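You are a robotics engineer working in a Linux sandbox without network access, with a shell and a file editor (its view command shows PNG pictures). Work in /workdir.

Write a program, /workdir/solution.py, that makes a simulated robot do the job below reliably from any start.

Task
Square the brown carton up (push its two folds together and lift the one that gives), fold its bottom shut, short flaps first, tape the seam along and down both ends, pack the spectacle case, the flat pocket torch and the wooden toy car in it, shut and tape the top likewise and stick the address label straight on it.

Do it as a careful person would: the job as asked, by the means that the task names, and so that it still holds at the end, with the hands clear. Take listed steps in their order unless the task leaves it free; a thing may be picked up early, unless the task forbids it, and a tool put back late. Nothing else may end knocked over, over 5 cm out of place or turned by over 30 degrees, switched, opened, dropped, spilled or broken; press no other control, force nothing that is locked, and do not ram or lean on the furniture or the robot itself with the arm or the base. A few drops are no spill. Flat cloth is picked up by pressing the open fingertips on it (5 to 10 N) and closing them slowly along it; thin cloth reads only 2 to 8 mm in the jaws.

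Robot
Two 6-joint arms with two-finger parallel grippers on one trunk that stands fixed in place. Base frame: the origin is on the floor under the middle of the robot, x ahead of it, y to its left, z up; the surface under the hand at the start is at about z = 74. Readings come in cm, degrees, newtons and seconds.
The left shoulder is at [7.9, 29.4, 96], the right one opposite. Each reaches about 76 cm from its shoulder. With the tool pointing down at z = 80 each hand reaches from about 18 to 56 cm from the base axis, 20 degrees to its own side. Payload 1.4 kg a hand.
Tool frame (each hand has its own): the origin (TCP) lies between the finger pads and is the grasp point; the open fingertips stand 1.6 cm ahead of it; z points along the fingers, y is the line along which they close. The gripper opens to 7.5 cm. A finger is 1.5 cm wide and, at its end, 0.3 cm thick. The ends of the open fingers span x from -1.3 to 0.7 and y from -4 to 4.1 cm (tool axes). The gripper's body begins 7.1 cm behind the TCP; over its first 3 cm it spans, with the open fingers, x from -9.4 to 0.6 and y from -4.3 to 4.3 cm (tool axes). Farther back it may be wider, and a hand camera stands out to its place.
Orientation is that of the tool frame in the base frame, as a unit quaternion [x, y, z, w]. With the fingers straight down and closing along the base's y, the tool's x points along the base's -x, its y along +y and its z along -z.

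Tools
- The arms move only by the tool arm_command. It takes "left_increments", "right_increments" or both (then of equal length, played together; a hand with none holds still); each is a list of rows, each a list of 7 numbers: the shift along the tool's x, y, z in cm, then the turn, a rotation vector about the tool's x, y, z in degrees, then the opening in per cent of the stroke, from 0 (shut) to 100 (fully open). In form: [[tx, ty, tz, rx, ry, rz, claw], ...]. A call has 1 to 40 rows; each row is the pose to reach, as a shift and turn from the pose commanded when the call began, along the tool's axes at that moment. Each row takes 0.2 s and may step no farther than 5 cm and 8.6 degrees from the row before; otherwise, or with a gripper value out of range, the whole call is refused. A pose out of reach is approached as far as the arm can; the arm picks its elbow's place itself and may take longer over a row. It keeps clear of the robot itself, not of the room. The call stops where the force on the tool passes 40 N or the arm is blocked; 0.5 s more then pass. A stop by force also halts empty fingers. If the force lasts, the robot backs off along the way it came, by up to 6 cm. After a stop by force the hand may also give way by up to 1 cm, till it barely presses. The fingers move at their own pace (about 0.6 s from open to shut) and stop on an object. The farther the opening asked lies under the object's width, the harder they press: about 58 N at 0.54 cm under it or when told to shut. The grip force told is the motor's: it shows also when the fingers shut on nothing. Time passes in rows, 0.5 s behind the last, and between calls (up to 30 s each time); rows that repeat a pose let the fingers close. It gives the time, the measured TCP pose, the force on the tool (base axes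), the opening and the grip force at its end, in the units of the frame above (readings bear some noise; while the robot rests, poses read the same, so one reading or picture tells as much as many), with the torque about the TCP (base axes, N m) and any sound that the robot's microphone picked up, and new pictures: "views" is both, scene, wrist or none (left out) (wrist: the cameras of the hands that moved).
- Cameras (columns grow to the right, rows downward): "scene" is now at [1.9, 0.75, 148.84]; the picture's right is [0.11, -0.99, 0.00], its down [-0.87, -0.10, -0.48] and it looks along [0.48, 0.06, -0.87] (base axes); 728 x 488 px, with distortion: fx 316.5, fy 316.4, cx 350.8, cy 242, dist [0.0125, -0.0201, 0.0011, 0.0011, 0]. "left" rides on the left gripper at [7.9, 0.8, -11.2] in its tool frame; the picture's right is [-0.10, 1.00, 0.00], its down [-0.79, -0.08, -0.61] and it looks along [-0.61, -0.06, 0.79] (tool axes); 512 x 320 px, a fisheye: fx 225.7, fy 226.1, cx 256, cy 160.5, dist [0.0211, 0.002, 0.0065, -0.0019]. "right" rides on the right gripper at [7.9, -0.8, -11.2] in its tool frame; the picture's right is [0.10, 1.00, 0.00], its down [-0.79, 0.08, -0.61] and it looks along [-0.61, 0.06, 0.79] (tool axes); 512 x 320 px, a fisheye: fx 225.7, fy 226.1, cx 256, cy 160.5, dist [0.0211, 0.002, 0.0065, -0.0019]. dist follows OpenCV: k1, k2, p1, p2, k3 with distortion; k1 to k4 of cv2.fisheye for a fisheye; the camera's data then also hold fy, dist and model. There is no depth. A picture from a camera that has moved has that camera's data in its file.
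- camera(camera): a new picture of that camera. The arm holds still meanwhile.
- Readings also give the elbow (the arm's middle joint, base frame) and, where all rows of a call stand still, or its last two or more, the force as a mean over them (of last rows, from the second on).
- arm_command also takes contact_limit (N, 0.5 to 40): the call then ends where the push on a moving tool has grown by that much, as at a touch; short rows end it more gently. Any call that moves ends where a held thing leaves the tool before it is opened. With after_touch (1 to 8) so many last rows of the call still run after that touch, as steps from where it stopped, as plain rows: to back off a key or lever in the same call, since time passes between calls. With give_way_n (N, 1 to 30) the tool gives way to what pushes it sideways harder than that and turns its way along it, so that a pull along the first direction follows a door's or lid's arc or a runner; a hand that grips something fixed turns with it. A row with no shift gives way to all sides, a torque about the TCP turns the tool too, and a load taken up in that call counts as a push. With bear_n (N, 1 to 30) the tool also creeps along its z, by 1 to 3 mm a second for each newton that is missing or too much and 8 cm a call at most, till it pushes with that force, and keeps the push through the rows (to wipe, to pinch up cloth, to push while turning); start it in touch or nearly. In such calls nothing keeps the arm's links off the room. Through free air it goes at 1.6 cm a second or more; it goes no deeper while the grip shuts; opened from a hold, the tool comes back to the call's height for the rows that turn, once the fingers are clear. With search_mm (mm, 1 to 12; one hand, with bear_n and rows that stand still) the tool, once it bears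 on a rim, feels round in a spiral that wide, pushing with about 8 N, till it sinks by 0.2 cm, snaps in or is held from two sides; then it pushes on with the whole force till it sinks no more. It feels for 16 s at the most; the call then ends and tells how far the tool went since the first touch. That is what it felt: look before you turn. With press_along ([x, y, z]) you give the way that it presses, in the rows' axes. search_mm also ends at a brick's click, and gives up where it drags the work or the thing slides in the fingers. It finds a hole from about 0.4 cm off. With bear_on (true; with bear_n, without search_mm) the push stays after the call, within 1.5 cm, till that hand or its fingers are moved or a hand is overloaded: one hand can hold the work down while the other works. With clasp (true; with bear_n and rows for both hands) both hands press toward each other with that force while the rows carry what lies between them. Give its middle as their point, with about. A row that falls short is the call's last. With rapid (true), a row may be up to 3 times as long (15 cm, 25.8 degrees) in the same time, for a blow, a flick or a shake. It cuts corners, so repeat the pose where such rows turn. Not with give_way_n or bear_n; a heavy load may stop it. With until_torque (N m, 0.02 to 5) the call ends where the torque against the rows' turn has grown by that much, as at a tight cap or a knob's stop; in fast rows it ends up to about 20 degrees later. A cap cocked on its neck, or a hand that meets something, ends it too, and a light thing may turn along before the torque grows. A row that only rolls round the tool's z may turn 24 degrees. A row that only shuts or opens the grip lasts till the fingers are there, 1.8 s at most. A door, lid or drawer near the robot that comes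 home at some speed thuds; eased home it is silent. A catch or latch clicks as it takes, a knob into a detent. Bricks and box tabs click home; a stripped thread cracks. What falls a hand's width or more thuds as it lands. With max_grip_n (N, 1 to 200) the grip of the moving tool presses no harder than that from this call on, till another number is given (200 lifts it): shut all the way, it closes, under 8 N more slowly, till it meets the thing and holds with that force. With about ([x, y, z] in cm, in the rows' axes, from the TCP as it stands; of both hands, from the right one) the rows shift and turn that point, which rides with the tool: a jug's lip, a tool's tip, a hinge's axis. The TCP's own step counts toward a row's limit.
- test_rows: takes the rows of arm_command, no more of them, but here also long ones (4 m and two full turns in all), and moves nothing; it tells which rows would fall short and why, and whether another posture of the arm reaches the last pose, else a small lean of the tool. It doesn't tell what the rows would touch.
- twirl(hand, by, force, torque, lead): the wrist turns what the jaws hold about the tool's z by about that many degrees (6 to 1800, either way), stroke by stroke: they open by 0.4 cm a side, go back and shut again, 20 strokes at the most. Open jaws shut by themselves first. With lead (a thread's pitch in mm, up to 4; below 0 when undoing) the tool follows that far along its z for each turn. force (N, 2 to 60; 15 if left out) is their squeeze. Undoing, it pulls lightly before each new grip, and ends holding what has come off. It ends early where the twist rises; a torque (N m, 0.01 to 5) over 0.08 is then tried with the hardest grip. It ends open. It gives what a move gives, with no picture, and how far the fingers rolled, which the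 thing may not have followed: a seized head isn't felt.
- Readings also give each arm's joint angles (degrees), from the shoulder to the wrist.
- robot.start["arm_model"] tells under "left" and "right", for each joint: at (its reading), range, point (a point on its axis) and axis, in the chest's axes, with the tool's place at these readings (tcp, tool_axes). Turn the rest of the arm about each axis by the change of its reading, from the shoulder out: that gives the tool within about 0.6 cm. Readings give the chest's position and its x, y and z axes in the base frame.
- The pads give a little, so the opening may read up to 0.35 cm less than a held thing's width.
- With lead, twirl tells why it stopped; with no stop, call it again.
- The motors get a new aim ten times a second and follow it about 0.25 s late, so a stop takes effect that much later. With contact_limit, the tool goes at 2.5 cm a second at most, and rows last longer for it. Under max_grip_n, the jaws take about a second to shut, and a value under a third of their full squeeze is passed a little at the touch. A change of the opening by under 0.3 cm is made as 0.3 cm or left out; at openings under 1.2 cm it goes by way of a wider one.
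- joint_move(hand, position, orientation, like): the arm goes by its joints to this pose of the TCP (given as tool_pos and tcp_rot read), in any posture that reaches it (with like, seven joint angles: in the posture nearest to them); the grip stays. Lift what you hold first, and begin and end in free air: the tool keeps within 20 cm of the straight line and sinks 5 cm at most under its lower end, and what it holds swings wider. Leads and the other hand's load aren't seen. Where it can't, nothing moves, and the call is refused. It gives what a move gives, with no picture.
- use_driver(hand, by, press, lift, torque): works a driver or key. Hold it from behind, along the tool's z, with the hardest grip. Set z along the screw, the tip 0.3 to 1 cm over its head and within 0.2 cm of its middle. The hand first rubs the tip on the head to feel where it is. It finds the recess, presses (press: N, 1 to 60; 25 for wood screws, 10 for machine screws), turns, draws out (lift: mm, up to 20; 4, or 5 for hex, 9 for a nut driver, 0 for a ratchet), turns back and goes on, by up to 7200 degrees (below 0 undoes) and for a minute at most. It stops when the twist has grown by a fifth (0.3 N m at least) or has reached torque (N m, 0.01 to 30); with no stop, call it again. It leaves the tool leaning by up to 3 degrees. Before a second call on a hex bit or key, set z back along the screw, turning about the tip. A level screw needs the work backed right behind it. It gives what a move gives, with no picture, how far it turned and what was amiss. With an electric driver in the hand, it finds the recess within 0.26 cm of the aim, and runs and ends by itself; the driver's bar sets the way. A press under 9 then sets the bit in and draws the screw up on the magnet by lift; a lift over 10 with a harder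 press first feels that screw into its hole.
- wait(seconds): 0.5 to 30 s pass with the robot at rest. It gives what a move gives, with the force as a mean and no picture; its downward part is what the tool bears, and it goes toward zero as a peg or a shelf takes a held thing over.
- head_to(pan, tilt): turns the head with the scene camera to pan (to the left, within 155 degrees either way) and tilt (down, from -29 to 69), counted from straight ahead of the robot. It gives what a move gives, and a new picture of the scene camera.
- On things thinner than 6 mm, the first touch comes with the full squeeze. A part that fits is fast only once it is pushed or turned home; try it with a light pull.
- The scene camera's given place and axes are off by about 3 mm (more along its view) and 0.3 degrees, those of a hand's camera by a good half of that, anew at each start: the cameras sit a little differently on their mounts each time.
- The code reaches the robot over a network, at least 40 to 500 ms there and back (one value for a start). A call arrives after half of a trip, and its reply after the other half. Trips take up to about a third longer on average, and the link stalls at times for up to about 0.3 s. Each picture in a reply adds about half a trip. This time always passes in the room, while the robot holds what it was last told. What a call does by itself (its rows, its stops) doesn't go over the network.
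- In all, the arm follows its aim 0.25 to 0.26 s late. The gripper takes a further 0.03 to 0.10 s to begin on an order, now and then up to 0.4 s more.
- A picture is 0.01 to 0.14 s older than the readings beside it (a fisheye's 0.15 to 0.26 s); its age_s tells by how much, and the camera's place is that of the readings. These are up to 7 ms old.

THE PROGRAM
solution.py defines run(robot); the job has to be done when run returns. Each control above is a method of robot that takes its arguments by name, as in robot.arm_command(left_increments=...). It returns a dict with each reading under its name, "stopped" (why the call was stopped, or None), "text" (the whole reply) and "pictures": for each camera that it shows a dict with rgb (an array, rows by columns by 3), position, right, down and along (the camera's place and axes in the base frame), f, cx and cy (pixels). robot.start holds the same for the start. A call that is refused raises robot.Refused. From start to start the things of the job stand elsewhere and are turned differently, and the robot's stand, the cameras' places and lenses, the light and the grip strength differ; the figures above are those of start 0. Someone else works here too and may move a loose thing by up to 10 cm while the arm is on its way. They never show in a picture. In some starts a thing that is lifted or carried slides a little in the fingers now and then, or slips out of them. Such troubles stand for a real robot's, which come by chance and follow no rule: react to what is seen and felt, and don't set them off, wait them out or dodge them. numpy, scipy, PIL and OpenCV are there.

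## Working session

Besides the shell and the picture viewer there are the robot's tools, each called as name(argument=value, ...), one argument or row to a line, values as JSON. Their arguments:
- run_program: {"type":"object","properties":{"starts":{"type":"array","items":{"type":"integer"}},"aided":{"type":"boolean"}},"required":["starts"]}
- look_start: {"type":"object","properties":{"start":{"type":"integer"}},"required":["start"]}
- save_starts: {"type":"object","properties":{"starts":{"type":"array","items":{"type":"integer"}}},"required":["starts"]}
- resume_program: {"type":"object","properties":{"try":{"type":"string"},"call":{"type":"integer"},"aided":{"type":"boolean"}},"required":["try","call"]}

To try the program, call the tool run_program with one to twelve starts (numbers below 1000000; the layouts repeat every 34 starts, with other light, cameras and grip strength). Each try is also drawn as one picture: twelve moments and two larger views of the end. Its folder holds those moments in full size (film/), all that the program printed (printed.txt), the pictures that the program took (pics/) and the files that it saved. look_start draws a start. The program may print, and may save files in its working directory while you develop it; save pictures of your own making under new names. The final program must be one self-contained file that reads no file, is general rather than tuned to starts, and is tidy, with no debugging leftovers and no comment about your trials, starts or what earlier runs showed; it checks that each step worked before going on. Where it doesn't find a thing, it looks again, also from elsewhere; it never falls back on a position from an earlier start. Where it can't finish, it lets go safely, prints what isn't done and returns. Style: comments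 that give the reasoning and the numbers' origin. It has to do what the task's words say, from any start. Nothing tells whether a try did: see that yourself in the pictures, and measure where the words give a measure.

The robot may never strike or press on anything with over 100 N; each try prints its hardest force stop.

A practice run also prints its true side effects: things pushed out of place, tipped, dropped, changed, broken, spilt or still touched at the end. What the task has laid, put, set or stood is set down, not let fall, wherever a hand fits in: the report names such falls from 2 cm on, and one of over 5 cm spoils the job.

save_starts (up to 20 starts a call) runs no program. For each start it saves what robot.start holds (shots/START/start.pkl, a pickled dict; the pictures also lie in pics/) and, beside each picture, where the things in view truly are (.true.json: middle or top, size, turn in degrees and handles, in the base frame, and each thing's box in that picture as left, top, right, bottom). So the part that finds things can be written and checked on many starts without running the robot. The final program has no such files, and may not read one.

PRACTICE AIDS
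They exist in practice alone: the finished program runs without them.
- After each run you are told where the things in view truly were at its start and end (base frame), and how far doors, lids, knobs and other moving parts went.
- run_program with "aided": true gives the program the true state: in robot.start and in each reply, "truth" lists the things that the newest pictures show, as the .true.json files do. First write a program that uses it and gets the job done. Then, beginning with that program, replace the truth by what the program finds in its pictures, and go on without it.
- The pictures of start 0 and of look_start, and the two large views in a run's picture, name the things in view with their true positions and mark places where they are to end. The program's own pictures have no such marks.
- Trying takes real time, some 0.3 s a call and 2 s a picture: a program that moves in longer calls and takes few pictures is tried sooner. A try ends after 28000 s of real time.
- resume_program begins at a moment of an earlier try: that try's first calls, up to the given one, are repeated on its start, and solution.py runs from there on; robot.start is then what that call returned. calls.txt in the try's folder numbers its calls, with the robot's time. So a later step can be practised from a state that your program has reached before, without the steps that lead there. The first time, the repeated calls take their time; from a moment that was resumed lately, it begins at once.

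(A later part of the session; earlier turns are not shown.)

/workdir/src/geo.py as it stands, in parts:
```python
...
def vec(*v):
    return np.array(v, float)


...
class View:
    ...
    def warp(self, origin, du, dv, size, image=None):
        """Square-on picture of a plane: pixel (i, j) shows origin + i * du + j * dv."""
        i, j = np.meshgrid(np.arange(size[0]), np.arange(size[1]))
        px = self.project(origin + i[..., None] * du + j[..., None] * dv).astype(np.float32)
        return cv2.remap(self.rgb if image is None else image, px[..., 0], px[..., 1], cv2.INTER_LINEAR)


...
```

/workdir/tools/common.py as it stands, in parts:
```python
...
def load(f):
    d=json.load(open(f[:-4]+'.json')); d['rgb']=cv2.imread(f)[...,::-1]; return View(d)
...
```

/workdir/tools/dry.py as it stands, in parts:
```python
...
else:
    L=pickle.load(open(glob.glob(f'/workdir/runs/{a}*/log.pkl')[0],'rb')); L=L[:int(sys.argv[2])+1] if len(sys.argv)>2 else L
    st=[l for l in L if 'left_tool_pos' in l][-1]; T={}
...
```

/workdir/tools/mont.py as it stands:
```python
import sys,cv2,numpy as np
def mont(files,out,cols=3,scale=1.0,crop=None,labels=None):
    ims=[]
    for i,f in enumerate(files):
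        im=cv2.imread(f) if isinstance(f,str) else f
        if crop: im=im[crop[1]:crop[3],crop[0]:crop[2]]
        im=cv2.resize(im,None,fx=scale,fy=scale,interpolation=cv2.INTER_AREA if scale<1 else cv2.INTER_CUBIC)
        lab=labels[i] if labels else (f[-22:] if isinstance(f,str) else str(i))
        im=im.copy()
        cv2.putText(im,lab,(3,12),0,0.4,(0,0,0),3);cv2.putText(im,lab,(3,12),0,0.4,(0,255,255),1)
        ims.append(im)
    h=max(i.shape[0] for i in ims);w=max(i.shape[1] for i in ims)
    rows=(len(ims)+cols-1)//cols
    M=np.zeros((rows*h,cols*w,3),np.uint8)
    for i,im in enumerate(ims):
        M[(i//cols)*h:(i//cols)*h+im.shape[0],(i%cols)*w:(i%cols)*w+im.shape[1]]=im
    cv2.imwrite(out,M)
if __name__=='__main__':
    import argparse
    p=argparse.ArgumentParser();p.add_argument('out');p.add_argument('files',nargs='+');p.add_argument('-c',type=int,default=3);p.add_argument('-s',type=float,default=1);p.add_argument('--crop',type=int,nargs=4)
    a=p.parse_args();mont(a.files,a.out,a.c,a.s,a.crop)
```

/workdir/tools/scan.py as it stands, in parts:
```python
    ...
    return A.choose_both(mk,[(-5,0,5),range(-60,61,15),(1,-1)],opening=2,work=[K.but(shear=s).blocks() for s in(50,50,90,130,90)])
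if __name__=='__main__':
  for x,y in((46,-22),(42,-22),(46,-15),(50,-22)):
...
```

run_program(
  starts=[25,26,27,28,29,30,31,32,33],
  aided=true,
)

```text
start 25: the program ran to its end; ended at 11 s after 4 calls; force stops 0; side effects: none; picture: runs/043_start25/film.png
truly, at the start (base frame, cm): brown carton middle [31.8, -29.7, 74.2], turned -73.0 degrees; spectacle case middle [37.9, 12.5, 75.7], turned -37.0 degrees; brown carton inside top [27.6, -30.9, 82.3], turned -73.0 degrees; flat pocket torch middle [44.1, -4.4, 75.5], turned 131.0 degrees; wooden toy car middle [31.7, -7.2, 75.9], turned -13.0 degrees; address label middle [58.1, 4.1, 81.5], turned -108.0 degrees; brown carton left wall middle [31.0, -26.8, 74.8], turned to 2.0 degrees (shut 90.0, open 0.0); brown carton left top flap middle [39.4, -24.3, 74.8], turned to 0.0 degrees (shut 90.0, open 0.0); brown carton left bottom flap middle [22.6, -29.3, 74.8], turned to 0.0 degrees (shut 90.0, open 0.0); brown carton front top flap middle [40.6, -27.1, 74.2], turned to 0.0 degrees (shut 90.0, open 0.0); brown carton front bottom flap middle [23.1, -32.3, 74.2], turned to 0.0 degrees (shut 90.0, open 0.0); brown carton back wall middle [36.4, -45.0, 75.1], turned to 178.0 degrees (shut 90.0, open 0.0); brown carton back top flap middle [45.1, -42.4, 75.1], turned to 0.0 degrees (shut 90.0, open 0.0); brown carton back bottom flap middle [27.6, -47.6, 75.1], turned to 0.0 degrees (shut 90.0, open 0.0); carton leaflet middle [68.3, -37.3, 87.3], turned -107.0 degrees
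truly, at the end (base frame, cm): brown carton middle [31.8, -29.7, 74.2], turned -73.0 degrees; spectacle case middle [37.9, 12.5, 75.7], turned -37.0 degrees; brown carton inside top [27.6, -30.9, 82.3], turned -73.0 degrees; flat pocket torch middle [44.1, -4.4, 75.5], turned 131.0 degrees; wooden toy car middle [31.7, -7.2, 75.9], turned -13.0 degrees; address label middle [58.1, 4.1, 81.5], turned -108.0 degrees; brown carton back bottom flap middle [27.6, -47.6, 75.1], turned to 0.0 degrees (shut 90.0, open 0.0); brown carton front bottom flap middle [23.1, -32.3, 74.2], turned to 0.0 degrees (shut 90.0, open 0.0); brown carton left bottom flap middle [22.6, -29.3, 74.8], turned to 0.0 degrees (shut 90.0, open 0.0); brown carton back wall middle [36.4, -45.0, 75.1], turned to 178.0 degrees (shut 90.0, open 0.0); brown carton left wall middle [31.0, -26.8, 74.8], turned to 2.0 degrees (shut 90.0, open 0.0)
truly, parts that move: brown carton left wall turns from 90 (shut) to 0 (open) degrees: 2 at the start, 2 to 2 on the way, 2 at the end; brown carton left top flap turns from 90 (shut) to 0 (open) degrees: 0 at the start, 0 to 0 on the way, 0 at the end; brown carton left bottom flap turns from 90 (shut) to 0 (open) degrees: 0 at the start, 0 to 0 on the way, 0 at the end; brown carton front top flap turns from 90 (shut) to 0 (open) degrees: 0 at the start, 0 to 0 on the way, 0 at the end; brown carton front bottom flap turns from 90 (shut) to 0 (open) degrees: 0 at the start, 0 to 0 on the way, 0 at the end; brown carton back wall turns from 90 (shut) to 0 (open) degrees: 178 at the start, 178 to 178 on the way, 178 at the end; brown carton back top flap turns from 90 (shut) to 0 (open) degrees: 0 at the start, 0 to 0 on the way, 0 at the end; brown carton back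 bottom flap turns from 90 (shut) to 0 (open) degrees: 0 at the start, 0 to 0 on the way, 0 at the end

start 26: the program ran to its end; ended at 11 s after 4 calls; force stops 0; side effects: none; picture: runs/043_start26/film.png
truly, at the start (base frame, cm): brown carton middle [45.1, -23.8, 74.2], turned -75.0 degrees; spectacle case middle [56.2, 11.9, 75.7], turned -25.0 degrees; brown carton inside top [40.8, -25.0, 82.3], turned -75.0 degrees; flat pocket torch middle [50.0, -3.0, 75.5], turned -111.0 degrees; wooden toy car middle [38.2, -1.5, 75.9], turned 149.0 degrees; address label middle [65.9, -4.5, 81.5], turned -96.0 degrees; brown carton left bottom flap middle [35.8, -23.2, 74.8], turned to 0.0 degrees (shut 90.0, open 0.0); brown carton front bottom flap middle [36.2, -26.2, 74.2], turned to 0.0 degrees (shut 90.0, open 0.0); brown carton left wall middle [44.3, -20.9, 74.8], turned to 2.0 degrees (shut 90.0, open 0.0); brown carton back bottom flap middle [40.4, -41.7, 75.1], turned to 0.0 degrees (shut 90.0, open 0.0); brown carton back wall middle [49.2, -39.3, 75.1], turned to 178.0 degrees (shut 90.0, open 0.0); brown carton left top flap middle [52.7, -18.7, 74.8], turned to 0.0 degrees (shut 90.0, open 0.0); brown carton front top flap middle [53.9, -21.5, 74.2], turned to 0.0 degrees (shut 90.0, open 0.0); brown carton back top flap middle [58.0, -36.9, 75.1], turned to 0.0 degrees (shut 90.0, open 0.0)
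truly, at the end (base frame, cm): brown carton middle [45.1, -23.8, 74.2], turned -75.0 degrees; spectacle case middle [56.2, 11.9, 75.7], turned -25.0 degrees; brown carton inside top [40.8, -25.0, 82.3], turned -75.0 degrees; flat pocket torch middle [50.0, -3.0, 75.5], turned -111.0 degrees; wooden toy car middle [38.2, -1.5, 75.9], turned 149.0 degrees; address label middle [65.9, -4.5, 81.5], turned -96.0 degrees; brown carton back bottom flap middle [40.4, -41.7, 75.1], turned to 0.0 degrees (shut 90.0, open 0.0); brown carton right bottom flap middle [41.5, -44.5, 74.5], turned to -0.0 degrees (shut 90.0, open 0.0)
truly, parts that move: brown carton left bottom flap turns from 90 (shut) to 0 (open) degrees: 0 at the start, 0 to 0 on the way, 0 at the end; brown carton front bottom flap turns from 90 (shut) to 0 (open) degrees: 0 at the start, 0 to 0 on the way, 0 at the end; brown carton left wall turns from 90 (shut) to 0 (open) degrees: 2 at the start, 2 to 2 on the way, 2 at the end; brown carton back bottom flap turns from 90 (shut) to 0 (open) degrees: 0 at the start, 0 to 0 on the way, 0 at the end; brown carton back wall turns from 90 (shut) to 0 (open) degrees: 178 at the start, 178 to 178 on the way, 178 at the end; brown carton left top flap turns from 90 (shut) to 0 (open) degrees: 0 at the start, 0 to 0 on the way, 0 at the end; brown carton front top flap turns from 90 (shut) to 0 (open) degrees: 0 at the start, 0 to 0 on the way, 0 at the end; brown carton back top flap turns from 90 (shut) to 0 (open) degrees: 0 at the start, 0 to 0 on the way, 0 at the end

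start 27: the program ran to its end; ended at 12 s after 4 calls; force stops 0; side effects: none; picture: runs/043_start27/film.png
truly, at the start (base frame, cm): brown carton middle [45.9, -16.0, 74.2], turned -84.0 degrees; spectacle case middle [41.8, 19.9, 75.7], turned -117.0 degrees; brown carton inside top [41.4, -16.5, 82.3], turned -84.0 degrees; flat pocket torch middle [47.4, 4.1, 75.5], turned -55.0 degrees; wooden toy car middle [63.0, 19.1, 75.9], turned -47.0 degrees; address label middle [67.2, 1.4, 81.5], turned -101.0 degrees; brown carton left bottom flap middle [36.8, -14.0, 74.8], turned to 0.0 degrees (shut 90.0, open 0.0); brown carton front bottom flap middle [36.8, -17.0, 74.2], turned to 0.0 degrees (shut 90.0, open 0.0); brown carton left wall middle [45.5, -13.0, 74.8], turned to 2.0 degrees (shut 90.0, open 0.0); brown carton back bottom flap middle [38.6, -32.9, 75.1], turned to 0.0 degrees (shut 90.0, open 0.0); brown carton back wall middle [47.7, -31.9, 75.1], turned to 178.0 degrees (shut 90.0, open 0.0); brown carton left top flap middle [54.2, -12.0, 74.8], turned to 0.0 degrees (shut 90.0, open 0.0); brown carton front top flap middle [54.9, -15.0, 74.2], turned to 0.0 degrees (shut 90.0, open 0.0); brown carton back top flap middle [56.7, -30.9, 75.1], turned to 0.0 degrees (shut 90.0, open 0.0)
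truly, at the end (base frame, cm): brown carton middle [45.9, -16.0, 74.2], turned -84.0 degrees; spectacle case middle [41.8, 19.9, 75.7], turned -117.0 degrees; brown carton inside top [41.4, -16.5, 82.3], turned -84.0 degrees; flat pocket torch middle [47.4, 4.1, 75.5], turned -55.0 degrees; address label middle [67.2, 1.4, 81.5], turned -101.0 degrees
truly, parts that move: brown carton left bottom flap turns from 90 (shut) to 0 (open) degrees: 0 at the start, 0 to 0 on the way, 0 at the end; brown carton front bottom flap turns from 90 (shut) to 0 (open) degrees: 0 at the start, 0 to 0 on the way, 0 at the end; brown carton left wall turns from 90 (shut) to 0 (open) degrees: 2 at the start, 2 to 2 on the way, 2 at the end; brown carton back bottom flap turns from 90 (shut) to 0 (open) degrees: 0 at the start, 0 to 0 on the way, 0 at the end; brown carton back wall turns from 90 (shut) to 0 (open) degrees: 178 at the start, 178 to 178 on the way, 178 at the end; brown carton left top flap turns from 90 (shut) to 0 (open) degrees: 0 at the start, 0 to 0 on the way, 0 at the end; brown carton front top flap turns from 90 (shut) to 0 (open) degrees: 0 at the start, 0 to 0 on the way, 0 at the end; brown carton back top flap turns from 90 (shut) to 0 (open) degrees: 0 at the start, 0 to 0 on the way, 0 at the end

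start 28: the program ran to its end; ended at 12 s after 4 calls; force stops 0; side effects: none; picture: runs/043_start28/film.png
truly, at the start (base frame, cm): brown carton middle [36.5, -9.3, 74.2], turned -83.0 degrees; spectacle case middle [39.2, 27.3, 75.7], turned -150.0 degrees; brown carton inside top [32.1, -9.9, 82.3], turned -83.0 degrees; flat pocket torch middle [53.0, 23.1, 75.5], turned 75.0 degrees; wooden toy car middle [35.2, 10.7, 75.9], turned -112.0 degrees; address label middle [51.8, 7.6, 81.5], turned -79.0 degrees; brown carton left bottom flap middle [27.4, -7.4, 74.8], turned to 0.0 degrees (shut 90.0, open 0.0); brown carton left wall middle [36.1, -6.3, 74.8], turned to 2.0 degrees (shut 90.0, open 0.0); brown carton front bottom flap middle [27.4, -10.5, 74.2], turned to 0.0 degrees (shut 90.0, open 0.0); brown carton left top flap middle [44.8, -5.2, 74.8], turned to 0.0 degrees (shut 90.0, open 0.0); brown carton front top flap middle [45.6, -8.1, 74.2], turned to 0.0 degrees (shut 90.0, open 0.0); brown carton back bottom flap middle [29.5, -26.3, 75.1], turned to 0.0 degrees (shut 90.0, open 0.0); brown carton back wall middle [38.6, -25.1, 75.1], turned to 178.0 degrees (shut 90.0, open 0.0); brown carton back top flap middle [47.6, -24.0, 75.1], turned to 0.0 degrees (shut 90.0, open 0.0); label feeder middle [54.3, 8.1, 77.7], turned -79.0 degrees
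truly, at the end (base frame, cm): brown carton middle [36.5, -9.3, 74.2], turned -83.0 degrees; spectacle case middle [39.2, 27.3, 75.7], turned -150.0 degrees; brown carton inside top [32.1, -9.9, 82.3], turned -83.0 degrees; flat pocket torch middle [53.0, 23.1, 75.5], turned 75.0 degrees; wooden toy car middle [35.2, 10.7, 75.9], turned -112.0 degrees; address label middle [51.8, 7.6, 81.5], turned -79.0 degrees
truly, parts that move: brown carton left bottom flap turns from 90 (shut) to 0 (open) degrees: 0 at the start, 0 to 0 on the way, 0 at the end; brown carton left wall turns from 90 (shut) to 0 (open) degrees: 2 at the start, 2 to 2 on the way, 2 at the end; brown carton front bottom flap turns from 90 (shut) to 0 (open) degrees: 0 at the start, 0 to 0 on the way, 0 at the end; brown carton left top flap turns from 90 (shut) to 0 (open) degrees: 0 at the start, 0 to 0 on the way, 0 at the end; brown carton front top flap turns from 90 (shut) to 0 (open) degrees: 0 at the start, 0 to 0 on the way, 0 at the end; brown carton back bottom flap turns from 90 (shut) to 0 (open) degrees: 0 at the start, 0 to 0 on the way, 0 at the end; brown carton back wall turns from 90 (shut) to 0 (open) degrees: 178 at the start, 178 to 178 on the way, 178 at the end; brown carton back top flap turns from 90 (shut) to 0 (open) degrees: 0 at the start, 0 to 0 on the way, 0 at the end

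start 29: the program ran to its end; ended at 11 s after 4 calls; force stops 0; side effects: none; picture: runs/043_start29/film.png
truly, at the start (base frame, cm): brown carton middle [42.5, -15.8, 74.2], turned -70.0 degrees; spectacle case middle [45.1, 26.8, 75.7], turned -104.0 degrees; brown carton inside top [38.3, -17.3, 82.3], turned -70.0 degrees; flat pocket torch middle [43.2, 4.8, 75.5], turned 172.0 degrees; wooden toy car middle [30.8, 10.3, 75.9], turned 170.0 degrees; address label middle [62.8, 15.0, 81.5], turned -63.0 degrees; brown carton left bottom flap middle [33.3, -15.9, 74.8], turned to 0.0 degrees (shut 90.0, open 0.0); brown carton front bottom flap middle [33.9, -18.9, 74.2], turned to 0.0 degrees (shut 90.0, open 0.0); brown carton left wall middle [41.5, -13.0, 74.8], turned to 2.0 degrees (shut 90.0, open 0.0); brown carton left top flap middle [49.7, -10.0, 74.8], turned to 0.0 degrees (shut 90.0, open 0.0); brown carton front top flap middle [51.1, -12.7, 74.2], turned to 0.0 degrees (shut 90.0, open 0.0); brown carton back bottom flap middle [39.3, -33.9, 75.1], turned to 0.0 degrees (shut 90.0, open 0.0); brown carton back wall middle [47.9, -30.8, 75.1], turned to 178.0 degrees (shut 90.0, open 0.0); brown carton back top flap middle [56.5, -27.7, 75.1], turned to 0.0 degrees (shut 90.0, open 0.0)
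truly, at the end (base frame, cm): brown carton middle [42.5, -15.8, 74.2], turned -70.0 degrees; spectacle case middle [45.1, 26.8, 75.7], turned -104.0 degrees; brown carton inside top [38.3, -17.3, 82.3], turned -70.0 degrees; flat pocket torch middle [43.2, 4.8, 75.5], turned 172.0 degrees; wooden toy car middle [30.8, 10.3, 75.9], turned 170.0 degrees
truly, parts that move: brown carton left bottom flap turns from 90 (shut) to 0 (open) degrees: 0 at the start, 0 to 0 on the way, 0 at the end; brown carton front bottom flap turns from 90 (shut) to 0 (open) degrees: 0 at the start, 0 to 0 on the way, 0 at the end; brown carton left wall turns from 90 (shut) to 0 (open) degrees: 2 at the start, 2 to 2 on the way, 2 at the end; brown carton left top flap turns from 90 (shut) to 0 (open) degrees: 0 at the start, 0 to 0 on the way, 0 at the end; brown carton front top flap turns from 90 (shut) to 0 (open) degrees: 0 at the start, 0 to 0 on the way, 0 at the end; brown carton back bottom flap turns from 90 (shut) to 0 (open) degrees: 0 at the start, 0 to 0 on the way, 0 at the end; brown carton back wall turns from 90 (shut) to 0 (open) degrees: 178 at the start, 178 to 178 on the way, 178 at the end; brown carton back top flap turns from 90 (shut) to 0 (open) degrees: 0 at the start, 0 to 0 on the way, 0 at the end

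start 30: the program ran to its end; ended at 11 s after 4 calls; force stops 0; side effects: none; picture: runs/043_start30/film.png
truly, at the start (base frame, cm): brown carton middle [36.6, -23.4, 74.2], turned -97.0 degrees; spectacle case middle [37.4, 24.3, 75.7], turned 76.0 degrees; brown carton inside top [32.2, -22.8, 82.3], turned -97.0 degrees; flat pocket torch middle [43.5, 5.5, 75.5], turned 52.0 degrees; wooden toy car middle [24.6, 6.3, 75.9], turned -63.0 degrees; address label middle [56.5, 8.0, 81.5], turned -90.0 degrees; brown carton left bottom flap middle [28.3, -19.3, 74.8], turned to 0.0 degrees (shut 90.0, open 0.0); brown carton left wall middle [37.0, -20.4, 74.8], turned to 2.0 degrees (shut 90.0, open 0.0); brown carton front bottom flap middle [27.6, -22.3, 74.2], turned to 0.0 degrees (shut 90.0, open 0.0); brown carton left top flap middle [45.7, -21.4, 74.8], turned to 0.0 degrees (shut 90.0, open 0.0); brown carton front top flap middle [45.7, -24.5, 74.2], turned to 0.0 degrees (shut 90.0, open 0.0); brown carton back bottom flap middle [25.6, -38.1, 75.1], turned to 0.0 degrees (shut 90.0, open 0.0); brown carton back wall middle [34.7, -39.2, 75.1], turned to 178.0 degrees (shut 90.0, open 0.0); brown carton back top flap middle [43.8, -40.3, 75.1], turned to 0.0 degrees (shut 90.0, open 0.0); blue tape gun middle [40.4, -61.6, 76.9], turned 10.0 degrees
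truly, at the end (base frame, cm): brown carton middle [36.6, -23.4, 74.2], turned -97.0 degrees; spectacle case middle [37.4, 24.3, 75.7], turned 76.0 degrees; brown carton inside top [32.2, -22.8, 82.3], turned -97.0 degrees; flat pocket torch middle [43.5, 5.5, 75.5], turned 52.0 degrees; wooden toy car middle [24.6, 6.3, 75.9], turned -63.0 degrees; address label middle [56.5, 8.0, 81.5], turned -90.0 degrees; brown carton back bottom flap middle [25.6, -38.1, 75.1], turned to 0.0 degrees (shut 90.0, open 0.0); brown carton back wall middle [34.7, -39.2, 75.1], turned to 178.0 degrees (shut 90.0, open 0.0); blue tape gun middle [40.4, -61.6, 76.9], turned 10.0 degrees
truly, parts that move: brown carton left bottom flap turns from 90 (shut) to 0 (open) degrees: 0 at the start, 0 to 0 on the way, 0 at the end; brown carton left wall turns from 90 (shut) to 0 (open) degrees: 2 at the start, 2 to 2 on the way, 2 at the end; brown carton front bottom flap turns from 90 (shut) to 0 (open) degrees: 0 at the start, 0 to 0 on the way, 0 at the end; brown carton left top flap turns from 90 (shut) to 0 (open) degrees: 0 at the start, 0 to 0 on the way, 0 at the end; brown carton front top flap turns from 90 (shut) to 0 (open) degrees: 0 at the start, 0 to 0 on the way, 0 at the end; brown carton back bottom flap turns from 90 (shut) to 0 (open) degrees: 0 at the start, 0 to 0 on the way, 0 at the end; brown carton back wall turns from 90 (shut) to 0 (open) degrees: 178 at the start, 178 to 178 on the way, 178 at the end; brown carton back top flap turns from 90 (shut) to 0 (open) degrees: 0 at the start, 0 to 0 on the way, 0 at the end

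start 31: the program ran to its end; ended at 11 s after 4 calls; force stops 0; side effects: none; picture: runs/043_start31/film.png
truly, at the start (base frame, cm): brown carton middle [38.7, -13.1, 74.2], turned -83.0 degrees; spectacle case middle [27.6, 12.1, 75.7], turned 70.0 degrees; brown carton inside top [34.3, -13.7, 82.3], turned -83.0 degrees; flat pocket torch middle [40.7, 8.6, 75.5], turned -23.0 degrees; wooden toy car middle [26.6, 29.7, 75.9], turned 135.0 degrees; address label middle [53.0, 15.4, 81.5], turned -109.0 degrees; brown carton left bottom flap middle [29.7, -11.2, 74.8], turned to 0.0 degrees (shut 90.0, open 0.0); brown carton front bottom flap middle [29.7, -14.2, 74.2], turned to 0.0 degrees (shut 90.0, open 0.0); brown carton left wall middle [38.4, -10.2, 74.8], turned to 2.0 degrees (shut 90.0, open 0.0); brown carton back bottom flap middle [31.5, -30.1, 75.1], turned to 0.0 degrees (shut 90.0, open 0.0); brown carton back wall middle [40.6, -29.0, 75.1], turned to 178.0 degrees (shut 90.0, open 0.0); brown carton left top flap middle [47.1, -9.2, 74.8], turned to 0.0 degrees (shut 90.0, open 0.0); brown carton front top flap middle [47.8, -12.1, 74.2], turned to 0.0 degrees (shut 90.0, open 0.0); brown carton back top flap middle [49.6, -28.0, 75.1], turned to 0.0 degrees (shut 90.0, open 0.0); label feeder middle [55.5, 14.5, 77.7], turned -109.0 degrees
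truly, at the end (base frame, cm): brown carton middle [38.7, -13.1, 74.2], turned -83.0 degrees; spectacle case middle [27.6, 12.1, 75.7], turned 70.0 degrees; flat pocket torch middle [40.7, 8.6, 75.5], turned -23.0 degrees; wooden toy car middle [26.6, 29.7, 75.9], turned 135.0 degrees; address label middle [53.0, 15.4, 81.5], turned -109.0 degrees; brown carton right bottom flap middle [32.2, -33.0, 74.5], turned to -0.0 degrees (shut 90.0, open 0.0); brown carton back bottom flap middle [31.5, -30.1, 75.1], turned to 0.0 degrees (shut 90.0, open 0.0); blue tape gun middle [42.6, -60.3, 76.9], turned 21.0 degrees
truly, parts that move: brown carton left bottom flap turns from 90 (shut) to 0 (open) degrees: 0 at the start, 0 to 0 on the way, 0 at the end; brown carton front bottom flap turns from 90 (shut) to 0 (open) degrees: 0 at the start, 0 to 0 on the way, 0 at the end; brown carton left wall turns from 90 (shut) to 0 (open) degrees: 2 at the start, 2 to 2 on the way, 2 at the end; brown carton back bottom flap turns from 90 (shut) to 0 (open) degrees: 0 at the start, 0 to 0 on the way, 0 at the end; brown carton back wall turns from 90 (shut) to 0 (open) degrees: 178 at the start, 178 to 178 on the way, 178 at the end; brown carton left top flap turns from 90 (shut) to 0 (open) degrees: 0 at the start, 0 to 0 on the way, 0 at the end; brown carton front top flap turns from 90 (shut) to 0 (open) degrees: 0 at the start, 0 to 0 on the way, 0 at the end; brown carton back top flap turns from 90 (shut) to 0 (open) degrees: 0 at the start, 0 to 0 on the way, 0 at the end

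start 32: the program ran to its end; ended at 10 s after 4 calls; force stops 0; side effects: none; picture: runs/043_start32/film.png
truly, at the start (base frame, cm): brown carton middle [51.9, -22.8, 74.2], turned -88.0 degrees; spectacle case middle [47.7, 3.1, 75.7], turned -125.0 degrees; brown carton inside top [47.4, -23.0, 82.3], turned -88.0 degrees; flat pocket torch middle [71.0, -21.0, 75.5], turned 137.0 degrees; wooden toy car middle [36.2, -2.2, 75.9], turned 99.0 degrees; address label middle [75.4, 1.1, 81.5], turned -80.0 degrees; brown carton left bottom flap middle [43.0, -20.2, 74.8], turned to 0.0 degrees (shut 90.0, open 0.0); brown carton front bottom flap middle [42.8, -23.2, 74.2], turned to 0.0 degrees (shut 90.0, open 0.0); brown carton back bottom flap middle [43.5, -39.2, 75.1], turned to 0.0 degrees (shut 90.0, open 0.0); brown carton left wall middle [51.8, -19.8, 74.8], turned to 2.0 degrees (shut 90.0, open 0.0); brown carton back wall middle [52.6, -38.8, 75.1], turned to 178.0 degrees (shut 90.0, open 0.0); brown carton left top flap middle [60.5, -19.5, 74.8], turned to 0.0 degrees (shut 90.0, open 0.0); brown carton front top flap middle [61.0, -22.4, 74.2], turned to 0.0 degrees (shut 90.0, open 0.0); brown carton back top flap middle [61.7, -38.4, 75.1], turned to 0.0 degrees (shut 90.0, open 0.0)
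truly, at the end (base frame, cm): brown carton middle [51.9, -22.8, 74.2], turned -88.0 degrees; spectacle case middle [47.7, 3.1, 75.7], turned -125.0 degrees; brown carton inside top [47.4, -23.0, 82.3], turned -88.0 degrees; flat pocket torch middle [71.0, -21.0, 75.5], turned 137.0 degrees; wooden toy car middle [36.2, -2.2, 75.9], turned 99.0 degrees; address label middle [75.4, 1.1, 81.5], turned -80.0 degrees
truly, parts that move: brown carton left bottom flap turns from 90 (shut) to 0 (open) degrees: 0 at the start, 0 to 0 on the way, 0 at the end; brown carton front bottom flap turns from 90 (shut) to 0 (open) degrees: 0 at the start, 0 to 0 on the way, 0 at the end; brown carton back bottom flap turns from 90 (shut) to 0 (open) degrees: 0 at the start, 0 to 0 on the way, 0 at the end; brown carton left wall turns from 90 (shut) to 0 (open) degrees: 2 at the start, 2 to 2 on the way, 2 at the end; brown carton back wall turns from 90 (shut) to 0 (open) degrees: 178 at the start, 178 to 178 on the way, 178 at the end; brown carton left top flap turns from 90 (shut) to 0 (open) degrees: 0 at the start, 0 to 0 on the way, 0 at the end; brown carton front top flap turns from 90 (shut) to 0 (open) degrees: 0 at the start, 0 to 0 on the way, 0 at the end; brown carton back top flap turns from 90 (shut) to 0 (open) degrees: 0 at the start, 0 to 0 on the way, 0 at the end

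start 33: the program ran to its end; ended at 11 s after 4 calls; force stops 0; side effects: none; picture: runs/043_start33/film.png
truly, at the start (base frame, cm): brown carton middle [33.8, -20.0, 74.2], turned -84.0 degrees; spectacle case middle [32.7, 26.8, 75.7], turned -47.0 degrees; brown carton inside top [29.3, -20.4, 82.3], turned -84.0 degrees; flat pocket torch middle [35.4, 6.6, 75.5], turned -49.0 degrees; wooden toy car middle [46.5, 1.2, 75.9], turned 109.0 degrees; address label middle [58.1, 9.4, 81.5], turned -88.0 degrees; brown carton left wall middle [33.5, -17.0, 74.8], turned to 2.0 degrees (shut 90.0, open 0.0); brown carton left bottom flap middle [24.8, -17.8, 74.8], turned to 0.0 degrees (shut 90.0, open 0.0); brown carton left top flap middle [42.1, -16.1, 74.8], turned to 0.0 degrees (shut 90.0, open 0.0); brown carton front bottom flap middle [24.7, -20.9, 74.2], turned to 0.0 degrees (shut 90.0, open 0.0); brown carton front top flap middle [42.8, -19.0, 74.2], turned to 0.0 degrees (shut 90.0, open 0.0); brown carton back wall middle [35.4, -35.9, 75.1], turned to 178.0 degrees (shut 90.0, open 0.0); brown carton back bottom flap middle [26.3, -36.8, 75.1], turned to 0.0 degrees (shut 90.0, open 0.0); brown carton back top flap middle [44.4, -35.0, 75.1], turned to 0.0 degrees (shut 90.0, open 0.0); carton leaflet middle [71.1, -20.7, 87.3], turned -95.0 degrees; blue tape gun middle [44.4, -55.4, 76.9], turned -8.0 degrees
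truly, at the end (base frame, cm): brown carton middle [33.8, -20.0, 74.2], turned -84.0 degrees; spectacle case middle [32.7, 26.8, 75.7], turned -47.0 degrees; flat pocket torch middle [35.4, 6.6, 75.5], turned -49.0 degrees; wooden toy car middle [46.5, 1.2, 75.9], turned 109.0 degrees; address label middle [58.1, 9.4, 81.5], turned -88.0 degrees; brown carton back bottom flap middle [26.3, -36.8, 75.1], turned to 0.0 degrees (shut 90.0, open 0.0); brown carton back wall middle [35.4, -35.9, 75.1], turned to 178.0 degrees (shut 90.0, open 0.0)
truly, parts that move: brown carton left wall turns from 90 (shut) to 0 (open) degrees: 2 at the start, 2 to 2 on the way, 2 at the end; brown carton left bottom flap turns from 90 (shut) to 0 (open) degrees: 0 at the start, 0 to 0 on the way, 0 at the end; brown carton left top flap turns from 90 (shut) to 0 (open) degrees: 0 at the start, 0 to 0 on the way, 0 at the end; brown carton front bottom flap turns from 90 (shut) to 0 (open) degrees: 0 at the start, 0 to 0 on the way, 0 at the end; brown carton front top flap turns from 90 (shut) to 0 (open) degrees: 0 at the start, 0 to 0 on the way, 0 at the end; brown carton back wall turns from 90 (shut) to 0 (open) degrees: 178 at the start, 178 to 178 on the way, 178 at the end; brown carton back bottom flap turns from 90 (shut) to 0 (open) degrees: 0 at the start, 0 to 0 on the way, 0 at the end; brown carton back top flap turns from 90 (shut) to 0 (open) degrees: 0 at the start, 0 to 0 on the way, 0 at the end
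```

```bash
cd /workdir; cat > tools/world.py <<'E'
# truth of the 34 layouts (survey runs 040-043): world(n) -> {name: thing}, pic(n) -> View with parked arms
from common import *
def rundir(n): return glob.glob(f'/workdir/runs/04[0-3]_start{n%34}')[0]
_W={}
def world(n):
    if n not in _W:
        T={}
        for l in pickle.load(open(rundir(n)+'/log.pkl','rb')):
            for t in l.get('truth') or []: T[t['name']]=t
        _W[n]=T
    return _W[n]
def pic(n): return load(rundir(n)+'/pics/004_scene.png')
if __name__=='__main__':
    ims=[]
    for n in range(34):
        V=pic(n); s=3.0
        im=V.warp(vec(100,60,74),-Y/s,-X/s,(int(150*s),int(88*s)))[...,::-1].copy()
        P=lambda p:(int((60-p[1])*s),int((100-p[0])*s))
        cv2.circle(im,P([46,-16]),2,(0,0,255),-1); cv2.putText(im,str(n),(3,14),0,.55,(0,0,255),2)
        W=world(n); miss=[k for k in('blue tape gun','carton leaflet','label feeder','brown carton') if k not in W]
        if miss: print(n,'missing',miss)
        ims.append(im)
    ims+= [ims[0]*0]*2
    for k in range(2): cv2.imwrite(f'/workdir/view/w{k}.png',np.vstack([np.hstack(ims[18*k+3*r:18*k+3*r+3]) for r in range(6)]))
    for k in('blue tape gun','carton leaflet','label feeder'):
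        print(k,[(n,*np.round(world(n)[k]['centre'][:2]).astype(int).tolist(),round(world(n)[k]['yaw'])) for n in range(34) if k in world(n)])
    print(world(12)['carton leaflet'])
E
./py tools/world.py
```

```text
0 missing ['carton leaflet']
2 missing ['carton leaflet', 'brown carton']
3 missing ['blue tape gun', 'carton leaflet', 'label feeder']
4 missing ['carton leaflet', 'label feeder']
5 missing ['blue tape gun', 'carton leaflet', 'label feeder']
6 missing ['blue tape gun', 'carton leaflet']
7 missing ['blue tape gun', 'carton leaflet', 'label feeder']
8 missing ['blue tape gun', 'carton leaflet', 'label feeder']
9 missing ['blue tape gun', 'carton leaflet']
10 missing ['blue tape gun', 'carton leaflet', 'label feeder']
11 missing ['blue tape gun', 'carton leaflet', 'label feeder']
12 missing ['label feeder']
13 missing ['blue tape gun', 'carton leaflet']
14 missing ['blue tape gun', 'carton leaflet', 'label feeder']
15 missing ['blue tape gun', 'carton leaflet', 'label feeder']
16 missing ['blue tape gun', 'carton leaflet', 'label feeder']
17 missing ['carton leaflet']
18 missing ['blue tape gun', 'carton leaflet', 'label feeder', 'brown carton']
19 missing ['blue tape gun', 'carton leaflet']
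20 missing ['blue tape gun', 'carton leaflet', 'label feeder']
21 missing ['carton leaflet', 'brown carton']
22 missing ['blue tape gun', 'carton leaflet']
23 missing ['blue tape gun', 'carton leaflet', 'label feeder']
24 missing ['blue tape gun', 'carton leaflet', 'label feeder']
25 missing ['blue tape gun', 'label feeder']
26 missing ['blue tape gun', 'carton leaflet', 'label feeder']
27 missing ['blue tape gun', 'carton leaflet', 'label feeder']
28 missing ['blue tape gun', 'carton leaflet']
29 missing ['blue tape gun', 'carton leaflet', 'label feeder']
30 missing ['carton leaflet', 'label feeder']
31 missing ['carton leaflet']
32 missing ['blue tape gun', 'carton leaflet', 'label feeder']
33 missing ['label feeder']
blue tape gun [(0, 40, -57, 10), (1, 46, -55, 24), (2, 42, -53, 12), (4, 44, -55, 24), (12, 39, -64, -7), (17, 43, -53, 10), (21, 40, -54, 19), (30, 40, -62, 10), (31, 43, -60, 21), (33, 44, -55, -8)]
carton leaflet [(1, 78, -23, -89), (12, 64, -30, -89), (25, 68, -37, -107), (33, 71, -21, -95)]
label feeder [(0, 59, 13, -90), (1, 69, 9, -64), (2, 55, 5, -94), (6, 61, -6, -94), (9, 62, 12, -82), (13, 69, 3, -90), (17, 56, 24, -127), (19, 66, 17, -112), (21, 59, 20, -95), (22, 63, -10, -64), (28, 54, 8, -79), (31, 56, 14, -109)]
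{'name': 'carton leaflet', 'centre': [63.9, -29.6, 87.3], 'size': [42.0, 19.3, 26.5], 'yaw': -89.0, 'tilt': 0, 'foot_top_z': [74.0, 100.5]}
```

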